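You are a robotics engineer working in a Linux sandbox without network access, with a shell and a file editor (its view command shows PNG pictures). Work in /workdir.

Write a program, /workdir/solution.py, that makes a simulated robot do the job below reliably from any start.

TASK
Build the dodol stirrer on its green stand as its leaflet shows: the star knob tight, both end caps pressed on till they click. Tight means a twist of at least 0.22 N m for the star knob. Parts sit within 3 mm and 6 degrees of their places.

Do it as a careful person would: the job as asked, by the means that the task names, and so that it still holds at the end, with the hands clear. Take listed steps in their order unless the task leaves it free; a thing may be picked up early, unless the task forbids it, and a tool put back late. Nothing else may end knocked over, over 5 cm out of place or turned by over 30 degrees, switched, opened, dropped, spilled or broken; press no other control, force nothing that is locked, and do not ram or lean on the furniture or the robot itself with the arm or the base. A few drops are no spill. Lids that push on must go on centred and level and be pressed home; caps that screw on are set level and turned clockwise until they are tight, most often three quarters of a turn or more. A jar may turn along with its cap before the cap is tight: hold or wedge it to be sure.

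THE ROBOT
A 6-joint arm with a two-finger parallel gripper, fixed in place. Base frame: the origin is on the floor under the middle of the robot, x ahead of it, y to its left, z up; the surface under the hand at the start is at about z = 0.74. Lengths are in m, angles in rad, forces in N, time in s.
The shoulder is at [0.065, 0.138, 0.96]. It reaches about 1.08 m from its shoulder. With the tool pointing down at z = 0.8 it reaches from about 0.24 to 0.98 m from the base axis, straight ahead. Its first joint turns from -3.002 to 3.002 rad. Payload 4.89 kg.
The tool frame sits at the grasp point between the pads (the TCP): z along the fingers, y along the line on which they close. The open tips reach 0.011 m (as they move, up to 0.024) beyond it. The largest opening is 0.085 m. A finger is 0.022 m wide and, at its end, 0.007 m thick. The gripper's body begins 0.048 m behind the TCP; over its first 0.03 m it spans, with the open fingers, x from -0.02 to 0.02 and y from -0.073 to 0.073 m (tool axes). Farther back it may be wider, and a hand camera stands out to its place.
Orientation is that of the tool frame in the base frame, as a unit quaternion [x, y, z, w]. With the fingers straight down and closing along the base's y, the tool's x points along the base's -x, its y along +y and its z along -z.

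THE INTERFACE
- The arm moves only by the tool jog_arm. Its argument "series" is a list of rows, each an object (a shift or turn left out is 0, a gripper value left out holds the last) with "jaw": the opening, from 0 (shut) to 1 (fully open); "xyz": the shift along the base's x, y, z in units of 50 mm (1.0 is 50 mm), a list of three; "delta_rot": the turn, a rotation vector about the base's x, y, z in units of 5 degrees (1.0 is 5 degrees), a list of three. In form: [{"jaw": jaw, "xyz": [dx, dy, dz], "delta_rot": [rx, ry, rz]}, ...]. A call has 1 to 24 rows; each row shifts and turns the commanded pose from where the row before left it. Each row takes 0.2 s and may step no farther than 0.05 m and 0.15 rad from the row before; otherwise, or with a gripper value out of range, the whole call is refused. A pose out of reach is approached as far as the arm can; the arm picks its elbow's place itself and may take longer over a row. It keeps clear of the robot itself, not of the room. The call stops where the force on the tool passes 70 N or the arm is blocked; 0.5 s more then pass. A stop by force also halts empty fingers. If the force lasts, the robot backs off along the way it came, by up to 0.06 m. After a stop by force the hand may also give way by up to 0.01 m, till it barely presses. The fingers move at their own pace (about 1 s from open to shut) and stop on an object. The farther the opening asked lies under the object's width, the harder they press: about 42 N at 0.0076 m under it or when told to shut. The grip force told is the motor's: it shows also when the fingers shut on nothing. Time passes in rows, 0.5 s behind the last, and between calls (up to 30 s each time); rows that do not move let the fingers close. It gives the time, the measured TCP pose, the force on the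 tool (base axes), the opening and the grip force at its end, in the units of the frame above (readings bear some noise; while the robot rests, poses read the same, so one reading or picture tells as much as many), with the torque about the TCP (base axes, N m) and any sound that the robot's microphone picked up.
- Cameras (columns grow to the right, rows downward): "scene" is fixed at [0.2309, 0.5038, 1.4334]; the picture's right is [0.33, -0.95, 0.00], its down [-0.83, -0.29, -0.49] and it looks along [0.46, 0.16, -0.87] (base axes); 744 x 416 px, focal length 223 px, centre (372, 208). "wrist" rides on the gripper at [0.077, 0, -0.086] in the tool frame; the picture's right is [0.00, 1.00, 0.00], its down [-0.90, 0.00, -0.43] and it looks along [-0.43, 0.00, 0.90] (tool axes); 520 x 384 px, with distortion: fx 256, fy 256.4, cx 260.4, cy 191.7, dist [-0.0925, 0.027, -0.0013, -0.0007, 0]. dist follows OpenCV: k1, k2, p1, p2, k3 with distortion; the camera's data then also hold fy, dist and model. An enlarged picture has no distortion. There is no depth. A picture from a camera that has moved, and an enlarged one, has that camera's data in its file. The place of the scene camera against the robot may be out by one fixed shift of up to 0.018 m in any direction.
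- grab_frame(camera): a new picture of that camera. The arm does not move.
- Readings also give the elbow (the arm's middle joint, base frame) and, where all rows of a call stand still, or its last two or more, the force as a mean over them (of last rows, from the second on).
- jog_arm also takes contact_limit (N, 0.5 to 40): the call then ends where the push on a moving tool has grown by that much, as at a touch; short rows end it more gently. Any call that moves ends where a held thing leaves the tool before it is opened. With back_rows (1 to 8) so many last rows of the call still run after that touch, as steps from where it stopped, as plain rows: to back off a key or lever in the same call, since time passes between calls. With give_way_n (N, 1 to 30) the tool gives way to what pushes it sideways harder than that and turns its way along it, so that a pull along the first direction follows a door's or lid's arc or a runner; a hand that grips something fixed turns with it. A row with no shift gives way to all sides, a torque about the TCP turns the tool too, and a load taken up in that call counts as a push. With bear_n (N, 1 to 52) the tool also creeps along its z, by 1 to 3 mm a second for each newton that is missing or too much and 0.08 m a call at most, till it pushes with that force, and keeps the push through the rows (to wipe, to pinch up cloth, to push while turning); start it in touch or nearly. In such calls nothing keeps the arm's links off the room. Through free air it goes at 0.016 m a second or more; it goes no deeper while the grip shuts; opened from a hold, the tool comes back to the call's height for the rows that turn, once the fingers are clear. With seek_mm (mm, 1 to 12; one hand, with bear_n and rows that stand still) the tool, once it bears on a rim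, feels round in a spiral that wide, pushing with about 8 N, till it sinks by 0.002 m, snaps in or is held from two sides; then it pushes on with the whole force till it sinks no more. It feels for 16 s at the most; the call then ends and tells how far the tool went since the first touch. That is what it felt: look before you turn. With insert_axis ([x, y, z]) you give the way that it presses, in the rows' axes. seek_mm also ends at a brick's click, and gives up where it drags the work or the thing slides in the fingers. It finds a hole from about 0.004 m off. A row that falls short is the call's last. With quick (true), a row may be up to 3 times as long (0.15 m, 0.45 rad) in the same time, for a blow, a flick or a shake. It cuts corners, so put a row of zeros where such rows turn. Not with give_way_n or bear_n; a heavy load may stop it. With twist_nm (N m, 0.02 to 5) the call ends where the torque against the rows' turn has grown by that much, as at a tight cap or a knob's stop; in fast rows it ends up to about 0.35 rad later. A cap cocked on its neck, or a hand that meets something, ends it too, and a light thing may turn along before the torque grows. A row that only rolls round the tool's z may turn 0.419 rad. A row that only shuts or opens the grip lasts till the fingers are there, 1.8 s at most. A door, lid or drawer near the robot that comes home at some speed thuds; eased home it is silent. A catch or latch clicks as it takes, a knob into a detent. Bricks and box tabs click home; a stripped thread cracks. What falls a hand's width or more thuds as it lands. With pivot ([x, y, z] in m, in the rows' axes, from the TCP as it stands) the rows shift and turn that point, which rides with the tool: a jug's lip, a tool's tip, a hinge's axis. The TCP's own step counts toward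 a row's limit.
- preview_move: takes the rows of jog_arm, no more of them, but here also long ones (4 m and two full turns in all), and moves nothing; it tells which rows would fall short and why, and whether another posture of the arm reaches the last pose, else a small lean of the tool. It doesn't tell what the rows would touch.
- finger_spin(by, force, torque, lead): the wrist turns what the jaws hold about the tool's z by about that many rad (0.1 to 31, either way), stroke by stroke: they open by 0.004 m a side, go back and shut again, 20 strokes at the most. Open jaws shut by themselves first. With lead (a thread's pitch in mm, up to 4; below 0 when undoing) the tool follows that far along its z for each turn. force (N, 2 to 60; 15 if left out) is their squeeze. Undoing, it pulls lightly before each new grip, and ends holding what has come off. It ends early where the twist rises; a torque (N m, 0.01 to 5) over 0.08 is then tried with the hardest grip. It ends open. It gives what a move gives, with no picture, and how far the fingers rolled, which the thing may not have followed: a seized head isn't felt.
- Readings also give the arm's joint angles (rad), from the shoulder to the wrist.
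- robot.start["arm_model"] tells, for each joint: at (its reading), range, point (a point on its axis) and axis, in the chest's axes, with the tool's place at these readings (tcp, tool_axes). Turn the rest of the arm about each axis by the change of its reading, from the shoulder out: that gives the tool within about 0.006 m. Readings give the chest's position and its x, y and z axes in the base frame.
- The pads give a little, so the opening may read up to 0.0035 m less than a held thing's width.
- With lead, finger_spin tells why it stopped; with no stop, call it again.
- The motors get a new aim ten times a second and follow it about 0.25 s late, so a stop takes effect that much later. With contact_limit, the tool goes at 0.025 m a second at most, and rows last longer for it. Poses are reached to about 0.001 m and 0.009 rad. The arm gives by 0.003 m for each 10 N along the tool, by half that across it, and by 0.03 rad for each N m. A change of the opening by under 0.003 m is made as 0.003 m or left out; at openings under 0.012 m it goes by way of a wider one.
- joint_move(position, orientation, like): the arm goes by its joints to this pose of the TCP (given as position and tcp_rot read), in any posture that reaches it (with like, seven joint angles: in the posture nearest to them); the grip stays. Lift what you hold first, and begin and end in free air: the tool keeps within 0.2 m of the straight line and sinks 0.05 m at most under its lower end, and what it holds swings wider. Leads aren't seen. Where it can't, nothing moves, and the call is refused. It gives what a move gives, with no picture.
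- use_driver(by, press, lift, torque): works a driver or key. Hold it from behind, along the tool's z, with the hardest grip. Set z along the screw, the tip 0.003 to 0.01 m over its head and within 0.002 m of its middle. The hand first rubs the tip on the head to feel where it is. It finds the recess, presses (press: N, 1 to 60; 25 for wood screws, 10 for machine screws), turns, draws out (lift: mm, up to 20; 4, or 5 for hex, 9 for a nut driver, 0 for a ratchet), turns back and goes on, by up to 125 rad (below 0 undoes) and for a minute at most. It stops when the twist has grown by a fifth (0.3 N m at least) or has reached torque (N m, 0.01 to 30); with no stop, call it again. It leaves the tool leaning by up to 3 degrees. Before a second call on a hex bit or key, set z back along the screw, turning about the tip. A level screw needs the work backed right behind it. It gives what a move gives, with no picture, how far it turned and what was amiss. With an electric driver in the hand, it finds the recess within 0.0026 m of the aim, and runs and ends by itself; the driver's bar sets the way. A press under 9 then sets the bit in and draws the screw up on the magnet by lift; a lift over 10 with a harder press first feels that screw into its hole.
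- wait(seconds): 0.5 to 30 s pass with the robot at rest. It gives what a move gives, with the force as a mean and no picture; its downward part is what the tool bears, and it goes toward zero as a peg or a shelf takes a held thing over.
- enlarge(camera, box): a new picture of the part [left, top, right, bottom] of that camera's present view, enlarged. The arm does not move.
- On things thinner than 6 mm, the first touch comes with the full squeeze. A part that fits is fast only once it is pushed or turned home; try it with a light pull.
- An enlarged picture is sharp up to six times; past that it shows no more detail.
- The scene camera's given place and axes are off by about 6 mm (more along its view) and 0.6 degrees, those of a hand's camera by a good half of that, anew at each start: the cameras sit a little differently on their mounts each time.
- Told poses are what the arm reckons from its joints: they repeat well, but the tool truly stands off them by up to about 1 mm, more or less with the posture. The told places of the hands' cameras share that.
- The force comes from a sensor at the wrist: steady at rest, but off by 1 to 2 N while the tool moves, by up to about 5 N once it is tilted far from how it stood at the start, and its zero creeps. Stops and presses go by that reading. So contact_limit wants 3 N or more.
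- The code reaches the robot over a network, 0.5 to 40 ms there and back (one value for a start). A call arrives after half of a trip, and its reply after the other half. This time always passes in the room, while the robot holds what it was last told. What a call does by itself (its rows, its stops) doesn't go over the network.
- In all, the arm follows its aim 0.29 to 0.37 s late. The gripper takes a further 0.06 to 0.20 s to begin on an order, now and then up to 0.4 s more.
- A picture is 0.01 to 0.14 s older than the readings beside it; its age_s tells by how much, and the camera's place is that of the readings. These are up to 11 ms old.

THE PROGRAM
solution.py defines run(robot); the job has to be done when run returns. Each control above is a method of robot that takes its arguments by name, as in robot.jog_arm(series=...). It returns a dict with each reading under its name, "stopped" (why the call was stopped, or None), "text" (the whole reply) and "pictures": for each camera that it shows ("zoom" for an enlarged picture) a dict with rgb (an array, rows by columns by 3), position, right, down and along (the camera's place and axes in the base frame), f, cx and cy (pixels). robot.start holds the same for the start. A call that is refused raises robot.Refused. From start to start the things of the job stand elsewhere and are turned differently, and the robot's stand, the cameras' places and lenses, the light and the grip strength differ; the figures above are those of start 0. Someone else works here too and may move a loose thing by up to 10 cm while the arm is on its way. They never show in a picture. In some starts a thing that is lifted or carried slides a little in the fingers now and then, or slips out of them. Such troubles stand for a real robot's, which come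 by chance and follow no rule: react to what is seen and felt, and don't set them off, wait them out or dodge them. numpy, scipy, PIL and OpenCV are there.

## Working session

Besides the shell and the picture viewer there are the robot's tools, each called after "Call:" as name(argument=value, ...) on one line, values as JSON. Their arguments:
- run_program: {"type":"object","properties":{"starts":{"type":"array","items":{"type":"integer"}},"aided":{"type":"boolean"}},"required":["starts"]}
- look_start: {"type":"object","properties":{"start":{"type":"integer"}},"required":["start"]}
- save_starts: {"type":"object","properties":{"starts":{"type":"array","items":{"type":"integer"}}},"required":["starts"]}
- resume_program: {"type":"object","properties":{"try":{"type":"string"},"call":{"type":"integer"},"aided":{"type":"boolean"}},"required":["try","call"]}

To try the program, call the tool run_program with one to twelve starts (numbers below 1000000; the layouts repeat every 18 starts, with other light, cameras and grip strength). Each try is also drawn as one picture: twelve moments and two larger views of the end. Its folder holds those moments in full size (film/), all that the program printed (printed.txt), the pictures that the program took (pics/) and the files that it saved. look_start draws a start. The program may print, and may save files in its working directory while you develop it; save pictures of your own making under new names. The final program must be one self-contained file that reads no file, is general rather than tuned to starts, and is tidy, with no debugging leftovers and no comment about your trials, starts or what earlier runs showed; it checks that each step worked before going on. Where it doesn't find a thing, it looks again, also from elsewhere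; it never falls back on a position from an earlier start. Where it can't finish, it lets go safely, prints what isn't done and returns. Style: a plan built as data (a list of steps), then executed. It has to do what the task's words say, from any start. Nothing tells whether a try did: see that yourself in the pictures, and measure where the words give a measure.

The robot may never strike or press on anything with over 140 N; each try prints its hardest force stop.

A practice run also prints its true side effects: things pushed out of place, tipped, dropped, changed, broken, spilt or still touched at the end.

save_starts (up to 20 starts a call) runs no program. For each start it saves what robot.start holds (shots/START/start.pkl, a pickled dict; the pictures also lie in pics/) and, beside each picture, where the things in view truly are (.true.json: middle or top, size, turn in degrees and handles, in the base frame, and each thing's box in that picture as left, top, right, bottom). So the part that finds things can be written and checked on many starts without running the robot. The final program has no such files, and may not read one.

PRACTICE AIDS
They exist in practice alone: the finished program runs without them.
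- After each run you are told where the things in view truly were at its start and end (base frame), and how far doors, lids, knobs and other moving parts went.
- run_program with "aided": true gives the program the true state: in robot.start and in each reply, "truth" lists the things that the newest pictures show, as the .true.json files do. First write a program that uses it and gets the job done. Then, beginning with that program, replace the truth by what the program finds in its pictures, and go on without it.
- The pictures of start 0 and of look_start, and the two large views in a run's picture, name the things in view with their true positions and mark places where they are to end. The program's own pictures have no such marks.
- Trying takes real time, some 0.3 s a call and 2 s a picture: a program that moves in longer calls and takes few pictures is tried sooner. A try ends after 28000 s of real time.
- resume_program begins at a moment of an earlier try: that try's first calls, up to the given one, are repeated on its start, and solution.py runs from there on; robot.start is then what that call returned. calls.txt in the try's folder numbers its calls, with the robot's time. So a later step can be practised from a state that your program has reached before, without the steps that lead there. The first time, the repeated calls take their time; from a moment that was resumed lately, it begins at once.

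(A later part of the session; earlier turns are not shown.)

```bash
cd /workdir/dev; cat p3_fit.py p4_search.py
```

```text
from p1_geometry import *  # DEV


# ---------------------------------------------------------------- pictures and edge fitting

class Camera:
    """What is learnt about one of the robot's cameras: the correction of its told place and its tone for the table."""

    def __init__(self, trust=1.0):
        self.mount = np.eye(4)
        self.table = np.log(np.array([130, 113, 99], np.float32))
        self.trust = trust


class Eye:
    """A pinhole view. `hidden` holds the faces of the robot's own parts before it."""

    def __init__(self, told, f, width, height, centre=None, source=Camera()):
        self.told, self.source, self.f, self.width, self.height = told, source, f, width, height
        self.centre = np.array([width / 2, height / 2] if centre is None else centre) - 0.5
        self.hidden = np.zeros((0, 3, 3))

    @property
    def camera(self):
        return self.told @ self.source.mount

    def pixels(self, seen):
        """Pixels of points given in the camera's frame."""
        return self.f * seen[..., :2] / np.maximum(seen[..., 2:], 1e-3) + self.centre

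    def project(self, points):
        return self.pixels(apply(inv(self.camera), points))

    def inside(self, pixels, margin=2):
        return ((pixels > margin) & (pixels < [self.width - 1 - margin, self.height - 1 - margin])).all(-1)

    def on_plane(self, pixels, z):
        """Where the pixels' rays meet a level plane."""
        flat = (np.asarray(pixels, float) - self.centre) / self.f
        rays = np.concatenate([flat, np.ones_like(flat[..., :1])], -1) @ self.camera[:3, :3].T
        return self.camera[:3, 3] + rays * ((z - self.camera[2, 3]) / rays[..., 2:])

    def takes_in(self, point, radius):
        seen = apply(inv(self.camera), point)
        return seen[2] > 0.02 and self.inside(self.pixels(seen), -1.5 * radius * self.f / seen[2])

    def scale(self, point):
        """Pixels to a metre at a point."""
        return self.f / max(apply(inv(self.camera), point)[2], 0.02)


class View(Eye):
    """An undistorted picture with its camera."""

    def __init__(self, picture, source):
        self.rgb = np.ascontiguousarray(picture['rgb'])
        axes = np.array([picture['right'], picture['down'], picture['along']]).T
        told = pose(Rotation.from_matrix(axes).as_matrix(), picture['position'])
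        super().__init__(told, picture['f'], *self.rgb.shape[1::-1], (picture['cx'], picture['cy']), source)
        self.tone = cv2.GaussianBlur(np.log(self.rgb.astype(np.float32) + 20), (0, 0), 0.8)

    def sample(self, image, points):
        """The values of an image of this view at points of the room, and which of them lie in the picture."""
        seen = apply(inv(self.camera), points)
        pixels = np.clip(self.pixels(seen), -9, 9999).astype(np.float32)
        return cv2.remap(image, pixels[..., 0], pixels[..., 1], cv2.INTER_LINEAR), self.inside(pixels) & (seen[..., 2] > 0.02)

    def shadow(self, faces):
        """A mask of the pixels that faces, given in the camera's frame, cover."""
        mask = np.zeros((self.height, self.width), np.uint8)
        for corners in self.pixels(faces[(faces[:, :, 2] > 0.01).all(1)]).round().astype(np.int32):
            cv2.fillConvexPoly(mask, corners, 1)
        return mask


def covered(points, faces, slack=0.8 * MM):
    """Which points lie behind one of the faces; both in the camera's frame."""
    if not len(faces) or not len(points):
        return np.zeros(len(points), bool)
    faces = faces[(faces[:, :, 2] > 0.005).all(1)]
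    flat, spot = faces[:, :, :2] / faces[:, :, 2:], points[:, :2] / points[:, 2:]
    faces = faces[((flat.max(1) > spot.min(0)) & (flat.min(1) < spot.max(0))).all(1)]
    a, b, c = faces[:, 0], faces[:, 1], faces[:, 2]
    sides = np.stack([np.cross(b, c), np.cross(c, a), np.cross(a, b)])
    volume = np.einsum('ij,ij->i', a, sides[0])
    front = volume < -1e-13
    sides = (sides[:, front] / volume[front, None]).astype(np.float32)
    near = (points * (1 - slack / np.linalg.norm(points, axis=1, keepdims=True))).astype(np.float32)
    u, v, w = (near @ side.T for side in sides)
    return ((u >= 0) & (v >= 0) & (w >= 0) & (u + v + w > 1)).any(1)


def outline(shape, T, view, others=None, count=320):
    """Points on the edges of a shape that a view shows: (edge numbers, points in the shape's frame)."""
    seen = inv(view.camera) @ T
    eye = inv(seen)[:3, 3]
    edges = shape.edges
    ray = eye - edges[:, 0]
    first, second = (np.einsum('ij,ij->i', ray, edges[:, k]) > 0 for k in (2, 3))
    chosen = np.flatnonzero((first != second) | (shape.creased & first))
    ends = view.pixels(apply(seen, edges[chosen, :2]))
    length = np.minimum(np.linalg.norm(ends[:, 1] - ends[:, 0], axis=1), 2000)
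    total = np.r_[0, np.cumsum(length)]
    step = max(total[-1] / count, 2.5)
    marks = np.arange(step / 2, total[-1], step)
    k = np.searchsorted(total, marks) - 1
    number, part = chosen[k], ((marks - total[k]) / length[k])[:, None]
    points = edges[number, 0] * (1 - part) + edges[number, 1] * part
    there = apply(seen, points)
    keep = view.inside(view.pixels(there)) & (there[:, 2] > 0.02)
    number, points, there = number[keep], points[keep], there[keep]
    faces = [apply(seen, shape.faces), view.hidden]
    if others is not None:
        faces.append(apply(inv(view.camera), others))
    keep = ~covered(there, np.concatenate(faces))
    return number[keep], points[keep]


class Match:
    """The edges in a picture that lie near a shape's outline, and how a motion would shift that outline."""

    def __init__(self, shape, T, view, visible, reach):
        self.number, self.local = visible
        self.trust = view.source.trust
        seen = inv(view.camera) @ T
        self.points = apply(T, self.local)
        self.seen = apply(seen, self.local)
        way = unit(shape.edges[self.number, 1] - shape.edges[self.number, 0]) @ seen[:3, :3].T
        self.pixels = view.pixels(self.seen)
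        along = unit(view.pixels(self.seen + 1e-4 * way) - self.pixels)
        self.normal = np.c_[-along[:, 1], along[:, 0]]
        depth = self.seen[:, 2:]
        self.slope = np.c_[self.normal, -(self.normal * self.seen[:, :2]).sum(1, keepdims=True) / depth] * view.f / depth
        self.world_slope = self.slope @ view.camera[:3, :3].T
        self.offsets, self.strength = self._search(view, along, reach)

    def _search(self, view, along, reach, keep=5):
        steps = np.arange(-reach - 2, reach + 3, dtype=np.float32)
        lines = []
        for side in (-1.5, 0, 1.5):
            at = (self.pixels + side * along)[:, None] + steps[:, None] * self.normal[:, None]
            at = at.astype(np.float32)
            lines.append(cv2.remap(view.tone, at[..., 0], at[..., 1], cv2.INTER_LINEAR, borderMode=cv2.BORDER_REPLICATE))
        mean = sum(lines) / 3
        across = contrast((mean[:, 2:] - mean[:, :-2]) / 2)
        edge = np.maximum(across - contrast((lines[2] - lines[0])[:, 1:-1] / 3), 0)
        left, mid, right = across[:, :-2], across[:, 1:-1], across[:, 2:]
        peak = np.where((mid > left) & (mid >= right), edge[:, 1:-1], 0)
        exact = steps[2:-2] + 0.5 * (left - right) / np.minimum(left - 2 * mid + right, -1e-9)
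        best = np.argsort(-peak / (1 + np.abs(steps[2:-2]) / reach), axis=1)[:, :keep]
        peak = np.take_along_axis(peak, best, 1)
        return np.where(peak > 0, np.take_along_axis(exact, best, 1), 99), peak ** 2 / (peak ** 2 + 0.025 ** 2)

    def pull(self, shifted, spread):
        """For each point: how far its edge is off, and the weight of that."""
        off = self.offsets - shifted[:, None]
        weight = self.strength * np.exp(-0.5 * (off / spread) ** 2)
        total = weight.sum(1)
        return (weight * off).sum(1) / (total + 1e-9), total / (total + 0.15)

    def support(self, shifted, spread):
        return (self.strength * np.exp(-0.5 * ((self.offsets - shifted[:, None]) / spread) ** 2)).max(1)

    def by_body(self, about):
        """Pixel shift for a turn about a point and a shift of the shape, in base axes."""
        return np.c_[np.cross(self.points - about, self.world_slope), self.world_slope]

    def by_mount(self):
        """Pixel shift for a turn and a shift of the camera, in its own axes."""
        return -np.c_[np.cross(self.seen, self.slope), self.slope]


def contrast(step):
    """The size of a step in log colour; a change of hue counts more than one of brightness."""
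    grey = step.mean(-1, keepdims=True)
    return np.sqrt(grey[..., 0] ** 2 + 3 * ((step - grey) ** 2).mean(-1))
from p3_fit import *  # DEV
from p2_parts import *  # DEV


# ---------------------------------------------------------------- searching a picture for a thing

# A colour is a set of ramps (weights, from, to) over red less green, green less blue and lightness, all against the table's.
COLOURS = {
    'green': [((-1, 0, 0), 0.14, 0.28), ((0, 1, 0), -0.3, -0.15)],
    'yellow': [((0, 1, 0), 0.27, 0.45)],
    'red': [((1, 0, 0), 0.28, 0.42), ((1, -1, 0), 0.2, 0.35)],
    'blue': [((0, -1, 0), 0.18, 0.32)],
    'brown': [((1, -0.45, -0.12), 0.04, 0.1), ((-1, 0, 0), -0.45, -0.35), ((1, 0, 0), 0.02, 0.08)],
    'wood': [((1, 1, 0.3), 0.12, 0.25), ((1, 0, 0), 0.02, 0.07)],
    'black': [((-1, -1, 0), 0.06, 0.16), ((0, 0, -1), -0.15, 0.25), ((1, 0, 0), -0.27, -0.18), ((0, 1, 0), -0.33, -0.23)],
    'white': [((-1, -1, 0), 0.06, 0.14), ((0, 0, 1), 0.15, 0.4), ((1, 0, 0), -0.25, -0.17)],
    'grey': [((-1, -1, 0), 0.06, 0.16), ((1, 0, 0), -0.22, -0.15)],
    'mirror': [],
}


def likeness(tone, colour, table):
    """How much each pixel looks like a colour, from 0 to 1."""
    shade = (tone - table) @ np.array([[1, -1, 0], [0, 1, -1], [1 / 3, 1 / 3, 1 / 3]], np.float32).T
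    like = np.full(tone.shape[:-1], 1.0 if COLOURS[colour] else 0.0, np.float32)
    for weights, low, high in COLOURS[colour]:
        like *= np.clip((shade @ np.float32(weights) - low) / (high - low), 0, 1)
    return like


@functools.cache
def rests(kind):
    """The attitudes in which a kind lies still on a level top, the upright one first."""
    corners = kind.shape.corners - kind.weight_at
    downs = []
    for down in [-EZ, *np.unique(ConvexHull(corners).equations[:, :3].round(3), axis=0)]:
        nudged = [rot(swing(EZ, down)) @ unit(EZ + 0.15 * bearing(a)) for a in np.arange(8) * np.pi / 4]
        twins = [apply(spin(a), down) for a in np.arange(0, 2 * np.pi, 2 * np.pi / (kind.fold or 48))]
        steady = (corners @ down).max() < (corners @ np.transpose(nudged)).max(0).min() + 0.15 * MM
        if steady and all((twins @ known).max() < np.cos(15 * DEG) for known in downs):
            downs.append(unit(down))
    return [rot(swing(down, -EZ)) for down in sorted(downs, key=lambda down: down[2])]


def template_size(kind):
    return np.clip(kind.shape.radius / (1.4 * MM), 18, 45)


@functools.cache
def attitudes(kind, which):
    """Turns to try, with the height of the middle for each: 'upright', 'resting' or 'any'."""
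    step = 4.5 / template_size(kind)
    headings = lambda fold: [spin(a)[:3, :3] for a in np.linspace(0, 2 * np.pi / fold, int(2 * np.pi / fold / step) + 1, endpoint=False)]
    turns = headings(kind.fold) if kind.fold else [np.eye(3)]
    if which == 'resting':
        turns += [H @ R for R in rests(kind)[1:] for H in headings(1)]
    if which == 'any':
        step = 0.22
        rolls = headings(kind.fold) if kind.fold else [np.eye(3)]
        turns = [rot(swing(EZ, up)) @ H for up in sphere(260) for H in rolls]
    turns = np.array(turns)
    return turns, TABLE_Z + 4 * MM - ((kind.shape.corners - kind.shape.middle) @ turns[:, 2].T).min(0)


@functools.cache
class Templates:
    """How a kind looks from all sides: points on its visible edges and on its visible paint, in its own frame."""
    SIDES = sphere(260)
    EDGE_POINTS, PAINT_POINTS = 72, 24

    def __init__(self, kind):
        self.kind = kind
        n = len(self.SIDES)
        self.ready = np.zeros(n, bool)
        self.points, self.ways = np.zeros((2, n, self.EDGE_POINTS, 3), np.float32)
        self.paint = np.zeros((n, self.PAINT_POINTS, 3), np.float32)

    def _make(self, k):
        shape, side = self.kind.shape, self.SIDES[k]
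        axes = rot(swing(EZ, -side))
        away = max(0.45, 2.5 * shape.radius)
        eye = Eye(pose(axes, shape.middle + away * side), 280 * away / shape.radius, 1000, 1000)
        number, points = outline(shape, np.eye(4), eye, count=300)
        pick = np.linspace(0, len(points) - 1, self.EDGE_POINTS).astype(int)
        self.points[k] = points[pick]
        self.ways[k] = unit(shape.edges[number[pick], 1] - shape.edges[number[pick], 0])
        spots = painted_spots(self.kind, np.eye(4), eye)
        self.paint[k] = spots[np.linspace(0, len(spots) - 1, self.PAINT_POINTS).astype(int)]
        self.ready[k] = True

    def seen_from(self, sides):
        nearest = np.argmax(sides @ self.SIDES.T, axis=1)
        for k in set(nearest[~self.ready[nearest]]):
            self._make(k)
        return self.points[nearest], self.ways[nearest], self.paint[nearest]


def painted_spots(kind, T, view, others=None):
    """Points of a thing's paint that a view shows, in the thing's frame."""
    seen = inv(view.camera) @ T
    there = apply(seen, kind.spots)
    faces = [apply(seen, kind.shape.faces), view.hidden] + ([] if others is None else [apply(inv(view.camera), others)])
    return kind.spots[view.inside(view.pixels(there)) & ~covered(there, np.concatenate(faces))]


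def edge_maps(tone, bins=8):
    """For each direction across an edge: how surely such an edge lies at or next to a pixel."""
    dx, dy = (cv2.Sobel(tone, cv2.CV_32F, *d) / 8 for d in ((1, 0), (0, 1)))
    dx, dy = (np.dstack([d.mean(2), d - d.mean(2, keepdims=True)]) for d in (dx, dy))
    xx, yy, xy = (dx * dx).sum(2), (dy * dy).sum(2), (dx * dy).sum(2)
    power = xx + yy
    strength = power / (power + 0.04 ** 2) * np.sqrt(power / (cv2.dilate(power, np.ones((3, 3))) + 1e-9))
    maps = []
    for k in range(bins):
        agree = ((xx - yy) * np.cos(2 * np.pi * k / bins) + 2 * xy * np.sin(2 * np.pi * k / bins)) / (power + 1e-9)
        found = cv2.dilate((strength * np.maximum(agree, 0) ** 2).astype(np.float32), np.ones((2, 2)))
        found = cv2.GaussianBlur(found, (0, 0), 0.7)
        maps.append(found - 0.7 * cv2.blur(found, (15, 15)))
    return np.array(maps)


def match_templates(kind, view, spot, turns, heights, slack, size, keep):
    """The best poses of a kind whose middle shows near a spot, among the turns with their middles' heights."""
    shape, camera = kind.shape, view.camera
    pixel = view.project(spot)
    zoom = size / (shape.radius * view.scale(spot))
    reach = int(np.ceil(slack / shape.radius * size / 2)) * 2
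    half = int(1.7 * size) + reach + 3
    fine = int(np.ceil(1 / zoom))
    warp = np.c_[fine * zoom * np.eye(2), fine * (half + 0.5 - zoom * pixel) - 0.5]
    tone = cv2.warpAffine(view.tone, warp, (fine * (2 * half + 1),) * 2, borderMode=cv2.BORDER_REPLICATE)
    tone = cv2.GaussianBlur(cv2.resize(tone, (2 * half + 1,) * 2, interpolation=cv2.INTER_AREA), (0, 0), 0.5)
    maps = np.concatenate([edge_maps(tone), likeness(tone, kind.colour, view.source.table)[None]])
    middles = view.on_plane(np.tile(pixel, (len(turns), 1)), heights[:, None])
    sides = np.einsum('hji,hj->hi', turns, unit(camera[:3, 3] - middles))
    points, ways, paint = Templates(kind).seen_from(sides)
    to_camera = (camera[:3, :3].T @ turns).transpose(0, 2, 1)
    origin = apply(inv(camera), middles)[:, None]
    flat = lambda local: (view.pixels((local - shape.middle) @ to_camera + origin) - pixel) * zoom
    at = flat(points)
    along = flat(points + 1e-3 * ways) - at
    layer = np.round(np.arctan2(along[..., 0], -along[..., 1]) / np.pi * 8).astype(int) % 8
    layer = np.c_[layer, np.full(paint.shape[:2], 8)]
    at = np.clip(np.round(np.concatenate([at, flat(paint)], 1)).astype(int), reach + 1 - half, half - reach - 1) + half
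    weight = np.r_[np.full(points.shape[1], 1 / points.shape[1]), np.full(paint.shape[1], 0.4 / paint.shape[1])].astype(np.float32)
    windows = np.lib.stride_tricks.sliding_window_view(maps, (2 * reach + 1,) * 2, (1, 2))
    scores, shifts = [], []
    for h in range(len(turns)):
        total = weight @ windows[layer[h], at[h, :, 1] - reach, at[h, :, 0] - reach].reshape(len(weight), -1)
        best = total.argmax()
        scores.append(total[best])
        shifts.append(divmod(best, 2 * reach + 1)[::-1])
    found = []
    for h in np.argsort(scores)[::-1][:30 * keep]:
        middle = view.on_plane(pixel + (np.array(shifts[h]) - reach) / zoom, heights[h])
        T = pose(turns[h], middle - turns[h] @ shape.middle)
        if all(apart(kind, T, other) > 0.3 * shape.radius for other in found):
            found.append(T)
        if len(found) == keep:
            break
    return found


def apart(kind, A, B):
    """How far the farthest corner of a thing moves between two poses, turns that don't show aside."""
    B = nearest_twin(kind, B, A)
    corners = kind.shape.corners[::len(kind.shape.corners) // 24 + 1]
    return np.linalg.norm(apply(A, corners) - apply(B, corners), axis=1).max()


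def nearest_twin(kind, T, like):
    """Of the poses that look the same as T, the one nearest to another."""
    turn = heading(inv(T) @ like)
    period = 2 * np.pi / kind.fold if kind.fold else 1e-9
    return T @ spin(turn - wrap(turn, period))


def matches(kind, T, views, spread, others=None, count=260):
    """The edges near a thing's outline in each view that shows it, with the spread in pixels."""
    middle = apply(T, kind.shape.middle)
    for view in views:
        visible = outline(kind.shape, T, view, others, count) if view.takes_in(middle, kind.shape.radius) else [[]]
        if len(visible[0]) > 5:
            width = max(spread * view.scale(middle), 0.9)
            yield view, Match(kind.shape, T, view, visible, int(2.2 * width + 2)), width


def solve(terms, doubt, drift=0.0):
    """The step that lays outlines on their edges. `doubt` is each unknown's spread, `drift` how far it has gone already."""
    firm = 1 / np.asarray(doubt) ** 2
    step = np.zeros(len(firm))
    for _ in range(5):
        H, g = np.diag(firm), -firm * (step + drift)
        for match, J, width in terms:
            off, weight = match.pull(J @ step, width)
            weight = 0.2 * match.trust * weight / width ** 2
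            H, g = H + (J.T * weight) @ J, g + J.T @ (weight * off)
        step = step + np.linalg.solve(H, g)
    return step


FREE = np.array([0.25, 0.25, 0.25, 0.02, 0.02, 0.006])
UPRIGHT = np.array([1e-6, 1e-6, 0.25, 0.02, 0.02, 0.006])
ON_LEVEL = np.array([1e-6, 1e-6, 0.25, 0.02, 0.02, 1e-6])


def refine(kind, T, views, spreads, doubt=FREE, others=None, count=260):
    """Fits a pose to the edges in the views; gives the pose and the share of its outline that was found."""
    for spread in spreads:
        middle = apply(T, kind.shape.middle)
        terms = [(match, match.by_body(middle), width) for _, match, width in matches(kind, T, views, spread * MM, others, count)]
        if not terms:
            return T, 0.0
        step = solve(terms, doubt)
        T = moved(turned(T, step[:3], middle), step[3:])
    return T, np.concatenate([match.support(J @ step, width) for match, J, width in terms]).mean()


def calibrate(things, views, cameras, spreads, room):
    """Corrects the cameras' mounts, and the places of things that stand level, until the views agree."""
    doubt = np.r_[np.tile([0.02] * 3 + [0.01] * 3, len(cameras)), np.tile(ON_LEVEL, len(things))]
    for spread in spreads:
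        terms = []
        for k, thing in enumerate(things, len(cameras)):
            others = room.faces_near(thing.middle, thing.kind.shape.radius, [thing])
            for view, match, width in matches(thing.kind, thing.T, views, spread * MM, others, 400):
                J = np.zeros((len(match.points), len(doubt) // 6, 6))
                J[:, k] = match.by_body(thing.middle)
                J[:, cameras.index(view.source)] = match.by_mount()
                terms.append((match, J.reshape(len(J), -1), width))
        steps = solve(terms, doubt).reshape(-1, 6)
        for camera, step in zip(cameras, steps):
            camera.mount = camera.mount @ pose(rot(step[:3]), step[3:])
        for thing, step in zip(things, steps[len(cameras):]):
            thing.T = moved(turned(thing.T, step[:3], thing.middle), step[3:])
```

```bash
cd /workdir/dev; cat p5_room.py p5b_find.py p6_motion.py
```

```text
from p4_search import *  # DEV


# ---------------------------------------------------------------- what stands on the table

class Thing:
    def __init__(self, kind, T):
        self.kind, self.T = kind, T
        self.views = []
        self.fitted = False
        self._relief = None, None

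    @property
    def middle(self):
        return apply(self.T, self.kind.shape.middle)

    @property
    def faces(self):
        return apply(self.T, self.kind.shape.faces)

    def relief(self, grid):
        """The thing's top as a patch of the room's height map: (first cell, heights)."""
        placed = grid @ self.T
        if not np.array_equal(placed, self._relief[0]):
            self._relief = placed, top_heights(apply(placed, self.kind.shape.faces) / MM)
        return self._relief[1]


def top_heights(faces):
    first = np.floor(faces[..., :2].min((0, 1))).astype(int) - 1
    faces = faces - np.r_[first, 0]
    heights = np.zeros(np.ceil(faces[..., :2].max((0, 1))).astype(int)[::-1] + 2, np.float32)
    normals = unit(np.cross(faces[:, 1] - faces[:, 0], faces[:, 2] - faces[:, 0]))
    for face, normal in zip(faces[normals[:, 2] > 0.01], normals[normals[:, 2] > 0.01]):
        low, high = np.floor(face.min(0)).astype(int), np.ceil(face.max(0)).astype(int) + 1
        patch = heights[low[1]:high[1], low[0]:high[0]]
        mask = cv2.fillConvexPoly(np.zeros(patch.shape, np.uint8), (16 * (face[:, :2] - low[:2])).astype(np.int32), 1, shift=4)
        x, y = np.arange(low[0], high[0]) - face[0, 0], np.arange(low[1], high[1])[:, None] - face[0, 1]
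        plane = face[0, 2] - (normal[0] * x + normal[1] * y) / normal[2]
        np.maximum(patch, mask * np.clip(plane, face[:, 2].min(), face[:, 2].max()), out=patch)
    return first, heights


class Room:
    """The table and its things. The table's frame is the stand's: x towards the side wall, y towards the back wall."""

    def __init__(self, stand):
        self.stand = stand
        self.things = [stand]
        self.side = self.back = self.front = None
        self.unseen_height = 0.3

    @property
    def frame(self):
        return spin(heading(self.stand.T), (*self.stand.T[:2, 3], TABLE_Z))

    def all(self, kind):
        return [thing for thing in self.things if thing.kind is kind]

    def one(self, kind):
        return self.all(kind)[0]

    def faces_near(self, point, radius, without=()):
        """The faces of the things that could hide something near a point."""
        near = [thing.faces for thing in self.things
                if thing not in without and np.linalg.norm(thing.middle - point) < radius + thing.kind.shape.radius + 0.1]
        return np.concatenate(near + [np.zeros((0, 3, 3))])


class Space:
    """Tells how much room is left around the hand and the arm: a height map in mm, widened by several margins."""
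    MARGINS = (1, 2, 4, 7, 12)
    CORNER, CELLS = (-0.75, -0.6), (1100, 1450)
    BALL = sphere(44)[sphere(44)[:, 2] < 0.15]

    def __init__(self, room, arm, without=()):
        self.room, self.arm = room, arm
        self.to_table = inv(room.frame)
        self.grid = inv(shift(*self.CORNER)) @ self.to_table
        self.heights = np.zeros(self.CELLS, np.float32)
        self.heights[int((-0.4 - self.CORNER[1]) / MM):] = room.unseen_height / MM
        for thing in room.things:
            if thing not in without:
                (x, y), patch = thing.relief(self.grid)
                cells = self.heights[max(y, 0):max(y + patch.shape[0], 0), max(x, 0):max(x + patch.shape[1], 0)]
                np.maximum(cells, patch[max(-y, 0):, max(-x, 0):][:cells.shape[0], :cells.shape[1]], out=cells)
        self.widened = [cv2.dilate(self.heights, cv2.getStructuringElement(cv2.MORPH_ELLIPSE, (2 * m + 1,) * 2)).ravel()
                        for m in self.MARGINS]

    def cells(self, points):
        at = apply(self.grid, points) / MM
        x, y = (np.clip(at[:, k] + 0.5, 0, self.CELLS[1 - k] - 1).astype(int) for k in (0, 1))
        return y * self.CELLS[1] + x, at

    def ground(self, points):
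        return self.heights.ravel()[self.cells(points)[0]] * MM + TABLE_Z

    def gap(self, points, above=0.0):
        """The margin in mm that the points keep sideways from everything that reaches up to `above` mm under them."""
        cells, at = self.cells(points)
        wall = min((self.room.side - self.CORNER[0]) / MM - at[:, 0].max(), (self.room.back - self.CORNER[1]) / MM - at[:, 1].max())
        for margin, heights in zip(self.MARGINS[::-1], self.widened[::-1]):
            touching = at[:, 2] - above <= heights[cells]
            if not touching.any():
                return min(margin, wall - 2)
            cells, at = cells[touching], at[touching]
        return min(0, wall - 2)

    def hand_gap(self, T, opening, above=0.8):
        hand = Hand.at(opening)
        tips = self.gap(apply(T, hand.tip_points), above)
        return tips if tips <= 0 else min(tips, self.gap(apply(T, hand.back_points), above + 3))

    def arm_gap(self, q):
        centres, radii = self.arm.balls(q)
        return self.gap((centres[:, None] + (radii[:, None, None] + 2 * MM) * self.BALL).reshape(-1, 3), 8)
from p5_room import *  # DEV


# ---------------------------------------------------------------- finding things

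def unexplained(view, room, colour):
    """Where a view shows a colour (for mirroring steel: sharp edges) that no known thing accounts for."""
    to_camera = inv(view.camera)
    if colour == 'mirror':
        steps = [cv2.Sobel(view.tone, cv2.CV_32F, *d) / 8 for d in ((1, 0), (0, 1))]
        found = np.clip(np.hypot(*(np.abs(step).max(2) for step in steps)) / 0.03 - 0.7, 0, 1)
    else:
        found = likeness(view.tone, colour, view.source.table)
    mask = view.shadow(view.hidden)
    blind = mask.copy()
    for thing in room.things:
        if thing.kind is LEAFLET or thing.kind.colour == colour or colour == 'mirror':
            shadow = view.shadow(apply(to_camera, thing.faces))
            if thing.kind is LEAFLET:
                blind |= shadow
            elif thing.kind is BOARD and colour == 'mirror':
                shadow[:] = 0
                edges = view.project(apply(thing.T, BOARD.shape.edges[:, :2]))
                cv2.polylines(shadow, list(edges.round().astype(np.int32)), False, 1, 3)
            mask |= shadow
    grown = cv2.dilate(mask, np.ones((int(8 * MM * view.f / 0.5) | 1,) * 2, np.uint8))
    return found * (1 - grown), 1 - blind.astype(np.float32)


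def likely_spots(kind, views, room, count, region):
    """The places on the table where a kind's colour shows most; `region` is a grid of points 3 mm apart."""
    paint = kind.spots.mean(0)
    size = np.linalg.norm((kind.spots - paint)[:, :2], axis=1).mean() / (3 * MM)
    points = region + min(paint[2] + 4 * MM, 0.035) * EZ
    total, seen = np.zeros((2, *region.shape[:2]), np.float32)
    for view in views:
        values, inside = view.sample(np.dstack(unexplained(view, room, kind.colour)), points)
        total += values[..., 0] * inside
        seen += values[..., 1] * inside
    share = total / (seen + 0.5)
    share = cv2.GaussianBlur(share, (0, 0), 0.7 * size) - 0.6 * cv2.GaussianBlur(share, (0, 0), 2 * size)
    spots = []
    while len(spots) < count and share.max() > 0.015:
        row, column = np.unravel_index(share.argmax(), share.shape)
        spots.append(points[row, column])
        cv2.circle(share, (int(column), int(row)), int(1.7 * size + 2), 0, -1)
    return spots


def paint_share(kind, T, views, others=None):
    """How much of a thing's visible paint has its colour in the views."""
    shares = [[1.0]]
    for view in views if COLOURS[kind.colour] else ():
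        spots = painted_spots(kind, T, view, others)
        if len(spots):
            shares.append(likeness(view.sample(view.tone, apply(T, spots)[None])[0], kind.colour, view.source.table)[0])
    return np.concatenate(shares).mean()


def sighting(kind, spot, views, room, which, slack=None):
    """The pose that best explains what the views show near a spot, with a score that is over 0.5 for a sure one."""
    radius = kind.shape.radius
    if slack is None:
        slack = np.linalg.norm((kind.spots.mean(0) - kind.shape.middle)[:2]) + 0.45 * radius + 4 * MM
    others = room.faces_near(spot, radius + slack)
    views = [view for view in views if view.takes_in(spot, radius)]

    def clearness(view):
        ring = apply(inv(view.camera), spot + 0.6 * radius * sphere(24)[:12])
        open_to = view.inside(view.pixels(ring)) & ~covered(ring, np.concatenate([view.hidden, apply(inv(view.camera), others)]))
        return open_to.mean() ** 2 * view.scale(spot) * unit(view.camera[:3, 3] - spot)[2]

    views = sorted(views, key=clearness, reverse=True)[:4]
    size = template_size(kind) if which != 'any' else min(template_size(kind), 24)
    starts = []
    for view in views[:2]:
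        for T in match_templates(kind, view, spot, *attitudes(kind, which), slack, size, 6 if which == 'any' else 4):
            if all(apart(kind, T, other) > 0.1 * radius for other in starts):
                starts.append(T)
    doubt = UPRIGHT if which == 'upright' else FREE
    coarse = max(2.2 * radius / size / MM, 2.0)
    rough = [refine(kind, T, views[:3], [coarse, 0.6 * coarse], doubt, None, 120) for T in starts]
    best = -1, None
    for T, _ in sorted(rough, key=lambda fit: -fit[1])[:3]:
        T, support = refine(kind, T, views, [0.5 * coarse, 1.0, 0.8], doubt, others)
        sunk = TABLE_Z - apply(T, kind.shape.corners)[:, 2].min()
        score = support - 0.3 * (1 - paint_share(kind, T, views, others)) + 0.03 * (tilt(T) < 5 * DEG) - 30 * max(sunk - 2 * MM, 0)
        best = max(best, (score, T), key=lambda entry: entry[0])
    return best


def find(kind, views, room, region, count=1):
    """Looks for things of a kind that the room doesn't hold yet; gives (score, pose) for each, the best first."""
    first = 'upright' if kind in (STAND, BOARD, LEAFLET, PAN) else 'resting'
    seen = [sighting(kind, spot, views, room, first) + (spot,) for spot in likely_spots(kind, views, room, count + 4, region)]
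    seen.sort(key=lambda entry: -entry[0])
    for k, (score, T, spot) in enumerate(seen):
        if first == 'resting' and (k < count and (score < 0.6 or tilt(T) > 5 * DEG) or seen[:count][-1][0] < 0.45):
            seen[k] = max(seen[k], sighting(kind, spot, views, room, 'any') + (spot,), key=lambda entry: entry[0])
    found = []
    for score, T, _ in sorted(seen, key=lambda entry: -entry[0]):
        middle = None if T is None else apply(T, kind.shape.middle)
        if score > 0.3 and all(np.linalg.norm(apply(other, kind.shape.middle) - middle) > 0.5 * kind.shape.radius for _, other in found):
            found.append((score, T))
    return found[:count]


def table_grid(frame, x_span, y_span):
    x, y = np.meshgrid(np.arange(*x_span, 3 * MM), np.arange(*y_span, 3 * MM))
    return apply(frame, np.stack([x, y, 0 * x], -1))


def table_tone(views, frame):
    """The colour that the bare table has in the views."""
    points = table_grid(frame, (-0.3, 0.45), (-0.42, -0.2))[::3, ::3]
    return np.median(np.concatenate([tone[inside] for tone, inside in (view.sample(view.tone, points) for view in views)]), axis=0)


def side_wall(views, frame):
    """How far from the stand the brown table gives way to the yellow wall."""
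    points = table_grid(frame, (0.42, 0.75), (-0.42, 0.3))
    total = count = 0
    for view in views:
        tone, inside = view.sample(view.tone, points)
        yellow = np.clip((tone - view.source.table) @ np.float32([-1, 2, -1]), -0.05, 0.15)
        both = inside[:, 3:] & inside[:, :-3]
        total, count = total + ((yellow[:, 3:] - yellow[:, :-3]) * both).sum(0), count + both.sum(0)
    return 0.42 + 3 * MM * (1.5 + np.argmax(total / (count + 50))), total / (count + 50)
from p5b_find import *  # DEV


# ---------------------------------------------------------------- moving and looking

class Trouble(Exception):
    """Something didn't go as planned."""


class Driver:
    """The robot's controls in terms of poses."""
    STEP, TURN = 0.045, 0.13

    def __init__(self, robot):
        self.robot = robot
        self.arm = Arm(robot.start)
        self.reply = robot.start
        self.opening = robot.start['grip_width']
        self.cameras = {'wrist': Camera(), 'scene': Camera(0.3)}
        self.lenses = robot.start['pictures']
        self.scene = View(self.lenses['scene'], self.cameras['scene'])
        self.camera_in_hand = inv(self.tool) @ View(self.lenses['wrist'], None).told

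    @property
    def tool(self):
        return pose(Rotation.from_quat(self.reply['tcp_rot']).as_matrix(), self.reply['position'])

    @property
    def joints(self):
        return np.delete(self.reply['joint angles'], 2)

    @property
    def width(self):
        return self.reply['grip_width']

    def follow(self, poses, opening=None, **options):
        """Goes through the poses, a row for each; gives the reason if it was stopped."""
        poses = [self.tool, *poses]
        rows = [{'xyz': ((B[:3, 3] - A[:3, 3]) / 0.05).tolist(), 'delta_rot': (rotvec(B @ inv(A)) / (5 * DEG)).tolist()}
                for A, B in zip(poses, poses[1:])]
        if opening is not None:
            self.opening = opening
            rows[0]['jaw'] = float(np.clip(opening / FULL_OPENING, 0, 1))
        for k in range(0, len(rows), 24):
            self.reply = self.robot.jog_arm(series=rows[k:k + 24], **options)
            if self.reply['stopped']:
                break
        return self.reply['stopped']

    def line(self, A, B, step=STEP):
        count = int(max(np.linalg.norm(B[:3, 3] - A[:3, 3]) / step, angle_between(A, B) / self.TURN * self.STEP / step)) + 1
        return [between(A, B, k / count) for k in range(1, count + 1)]

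    def straight(self, T, step=STEP, **options):
        return self.follow(self.line(self.tool, T, step), **options)

    def set_jaws(self, opening):
        self.follow([self.tool], opening)

    def sweep(self, corners):
        """Joint angles along a path through the corners, no more than a row apart."""
        path = []
        for a, b in zip(corners, corners[1:]):
            fine = [self.arm.tool_pose(q) for q in np.linspace(a, b, 5)]
            rows = max(max(np.linalg.norm(B[:3, 3] - A[:3, 3]) / self.STEP, angle_between(A, B) / self.TURN)
                       for A, B in zip(fine, fine[1:]))
            path += list(np.linspace(a, b, int(4 * rows) + 2)[1:]) if rows > 1e-3 else []
        return path

    def route(self, goal, gap):
        """A path of joint angles that keeps the best margin; `gap` tells the margin at a set of angles."""
        start = self.joints
        drawn_in = lambda q, s: q + s * np.r_[0, np.array([-0.2, 1.75, 1.55, np.pi / 2]) - q[1:5], 0]
        ways = [[start, drawn_in(start, a), drawn_in(goal, b), goal] for a, b in itertools.product((0, 0.25, 0.5, 1), repeat=2)]
        ways += [[start, *(drawn_in(q, 1) + turn * np.eye(6)[0] for q in (start, goal)), goal] for turn in (0.3, 0.6)]
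        ways.sort(key=lambda way: np.abs(np.diff(way, axis=0) * [1, 1, 1, 0.4, 0.4, 0.3]).max(1).sum())
        ends = gap(start), gap(goal)
        for wanted in (12, 4):
            for way in ways:
                path = self.sweep(way)
                checks = [(a + b) / 2 for a, b in zip([start] + path, path)] + path
                if all(gap(q) >= min(wanted, *(end + 100 * np.abs(q - at).max() for end, at in zip(ends, (start, goal)))) - 1 for q in checks):
                    return path
        return None

    def travel(self, T, space, load=None, opening=None):
        """Goes to a pose in free air; `load` holds the points of a held thing in the tool frame."""
        def gap(q):
            tool = self.arm.tool_pose(q)
            gaps = [space.arm_gap(q), *(space.hand_gap(tool, o, 10) for o in openings)]
            return min(gaps if load is None else gaps + [space.gap(apply(tool, load), 10)])

        openings = {self.width} if opening is None else {self.width, opening}
        goal = self.arm.joints(T, 0.0)
        path = None if goal is None else self.route(goal, gap)
        if path is None:
            raise Trouble('no free way')
        poses = [self.arm.tool_pose(q) for q in path[:-1]] + [T]
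        poses = [B for A, C in zip([self.tool] + poses, poses) for B in self.line(A, C, 1.08 * self.STEP)]
        stopped = self.follow(poses, opening)
        if stopped:
            raise Trouble(stopped)

    def eye(self, camera, tool=None):
        if camera == 'scene':
            return self.scene
        lens = self.lenses[camera]
        told = (self.tool if tool is None else tool) @ self.camera_in_hand
        return Eye(told, lens['f'], *lens['rgb'].shape[1::-1], (lens['cx'], lens['cy']), self.cameras[camera])

    def enlarge(self, camera, box):
        picture = self.robot.enlarge(camera=camera, box=[int(round(edge)) for edge in box])['pictures']['zoom']
        return self._view(camera, picture)

    def _view(self, camera, picture):
        view = View(picture, self.cameras[camera])
        if camera == 'wrist':
            view.tool = view.told @ inv(self.camera_in_hand)
            view.hidden = apply(inv(self.camera_in_hand @ view.source.mount), Hand.at(max(self.width, 0)).faces)
        else:
            view.hidden = apply(inv(view.camera), self.arm.faces(self.joints, max(self.width, 0)))
        return view

    def close_up(self, camera, points):
        """An enlarged picture that takes in the points, as far as the camera sees them."""
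        eye = self.eye(camera)
        size = np.array([eye.width, eye.height])
        pixels = np.clip(eye.project(points), 0, size)
        low, high = pixels.min(0), pixels.max(0)
        span = size * np.clip(((high - low) / size).max(), 1 / 6, 1)
        corner = np.clip((low + high - span) / 2, 0, size - span)
        return self.enlarge(camera, np.r_[corner, corner + span])

    def panorama(self, camera, box, zoom):
        """One sharp picture of a large part of a camera's view, joined from enlarged ones."""
        eye = self.eye(camera)
        size = np.array([eye.width, eye.height])
        low, high, span = np.maximum(box[:2], 0), np.minimum(box[2:], size), size / zoom
        high = np.maximum(high, np.minimum(low + span, size))
        low = np.minimum(low, high - span)
        counts = np.ceil((high - low - 5) / (span - 5) - 0.01).astype(int)
        corners = itertools.product(*(np.linspace(low[k], high[k] - span[k], counts[k]) for k in (0, 1)))
        tiles = [self.enlarge(camera, np.r_[corner, corner + span]) for corner in corners]
        return self._view(camera, joined(tiles))


def joined(tiles):
    """One picture from overlapping ones of the same camera, evened out in brightness."""
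    f = np.mean([tile.f for tile in tiles])
    size = np.array([tiles[0].width, tiles[0].height])
    first = np.min([-tile.centre * f / tile.f for tile in tiles], 0)
    extent = tuple((np.max([(size - tile.centre) * f / tile.f for tile in tiles], 0) - first).astype(int))
    feather = cv2.distanceTransform(np.pad(np.ones(size[::-1] - 2, np.uint8), 1), cv2.DIST_L1, 3)
    total, weight = np.zeros((*extent[::-1], 3), np.float32), np.zeros(extent[::-1], np.float32)
    for tile in tiles:
        warp = np.c_[f / tile.f * np.eye(2), -first - tile.centre * f / tile.f]
        share, rgb = cv2.warpAffine(feather, warp, extent), cv2.warpAffine(tile.rgb, warp, extent).astype(np.float32)
        both = (share > 1) & (weight > 1)
        if both.sum() > 200:
            rgb *= np.median(total[both] / weight[both, None] / (rgb[both] + 0.5), axis=0)
        total += share[..., None] * rgb
        weight += share
    columns = np.flatnonzero((weight > 0).mean(0) > 0.85)[2:-2]
    rows = np.flatnonzero((weight[:, columns] > 0).mean(1) > 0.98)
    rgb = (total / np.maximum(weight, 1e-6)[..., None])[rows[0]:rows[-1], columns[0]:columns[-1]]
    right, down, along, position = tiles[0].told[:3].T
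    return {'rgb': np.clip(rgb, 0, 255).astype(np.uint8), 'f': f, 'cx': 0.5 - first[0] - columns[0], 'cy': 0.5 - first[1] - rows[0],
            'right': right, 'down': down, 'along': along, 'position': position}


def tool_facing(azimuth, pitch):
    """The tool's axes when its camera side faces away from an azimuth and its fingers are raised towards it."""
    y = bearing(azimuth + np.pi / 2)
    z = np.sin(pitch) * bearing(azimuth) - np.cos(pitch) * EZ
    return np.array([np.cross(y, z), y, z]).T


def viewpoint(target, distance, azimuth, pitch, above_axis=14 * DEG):
    """The tool pose from which the hand's camera has a target in the part of its picture that the fingers leave free."""
    R = tool_facing(azimuth, pitch)
    ray = R @ CAMERA[:3, :3] @ [0, -np.sin(above_axis), np.cos(above_axis)]
    return pose(R, target - distance * ray - R @ CAMERA[:3, 3])
```

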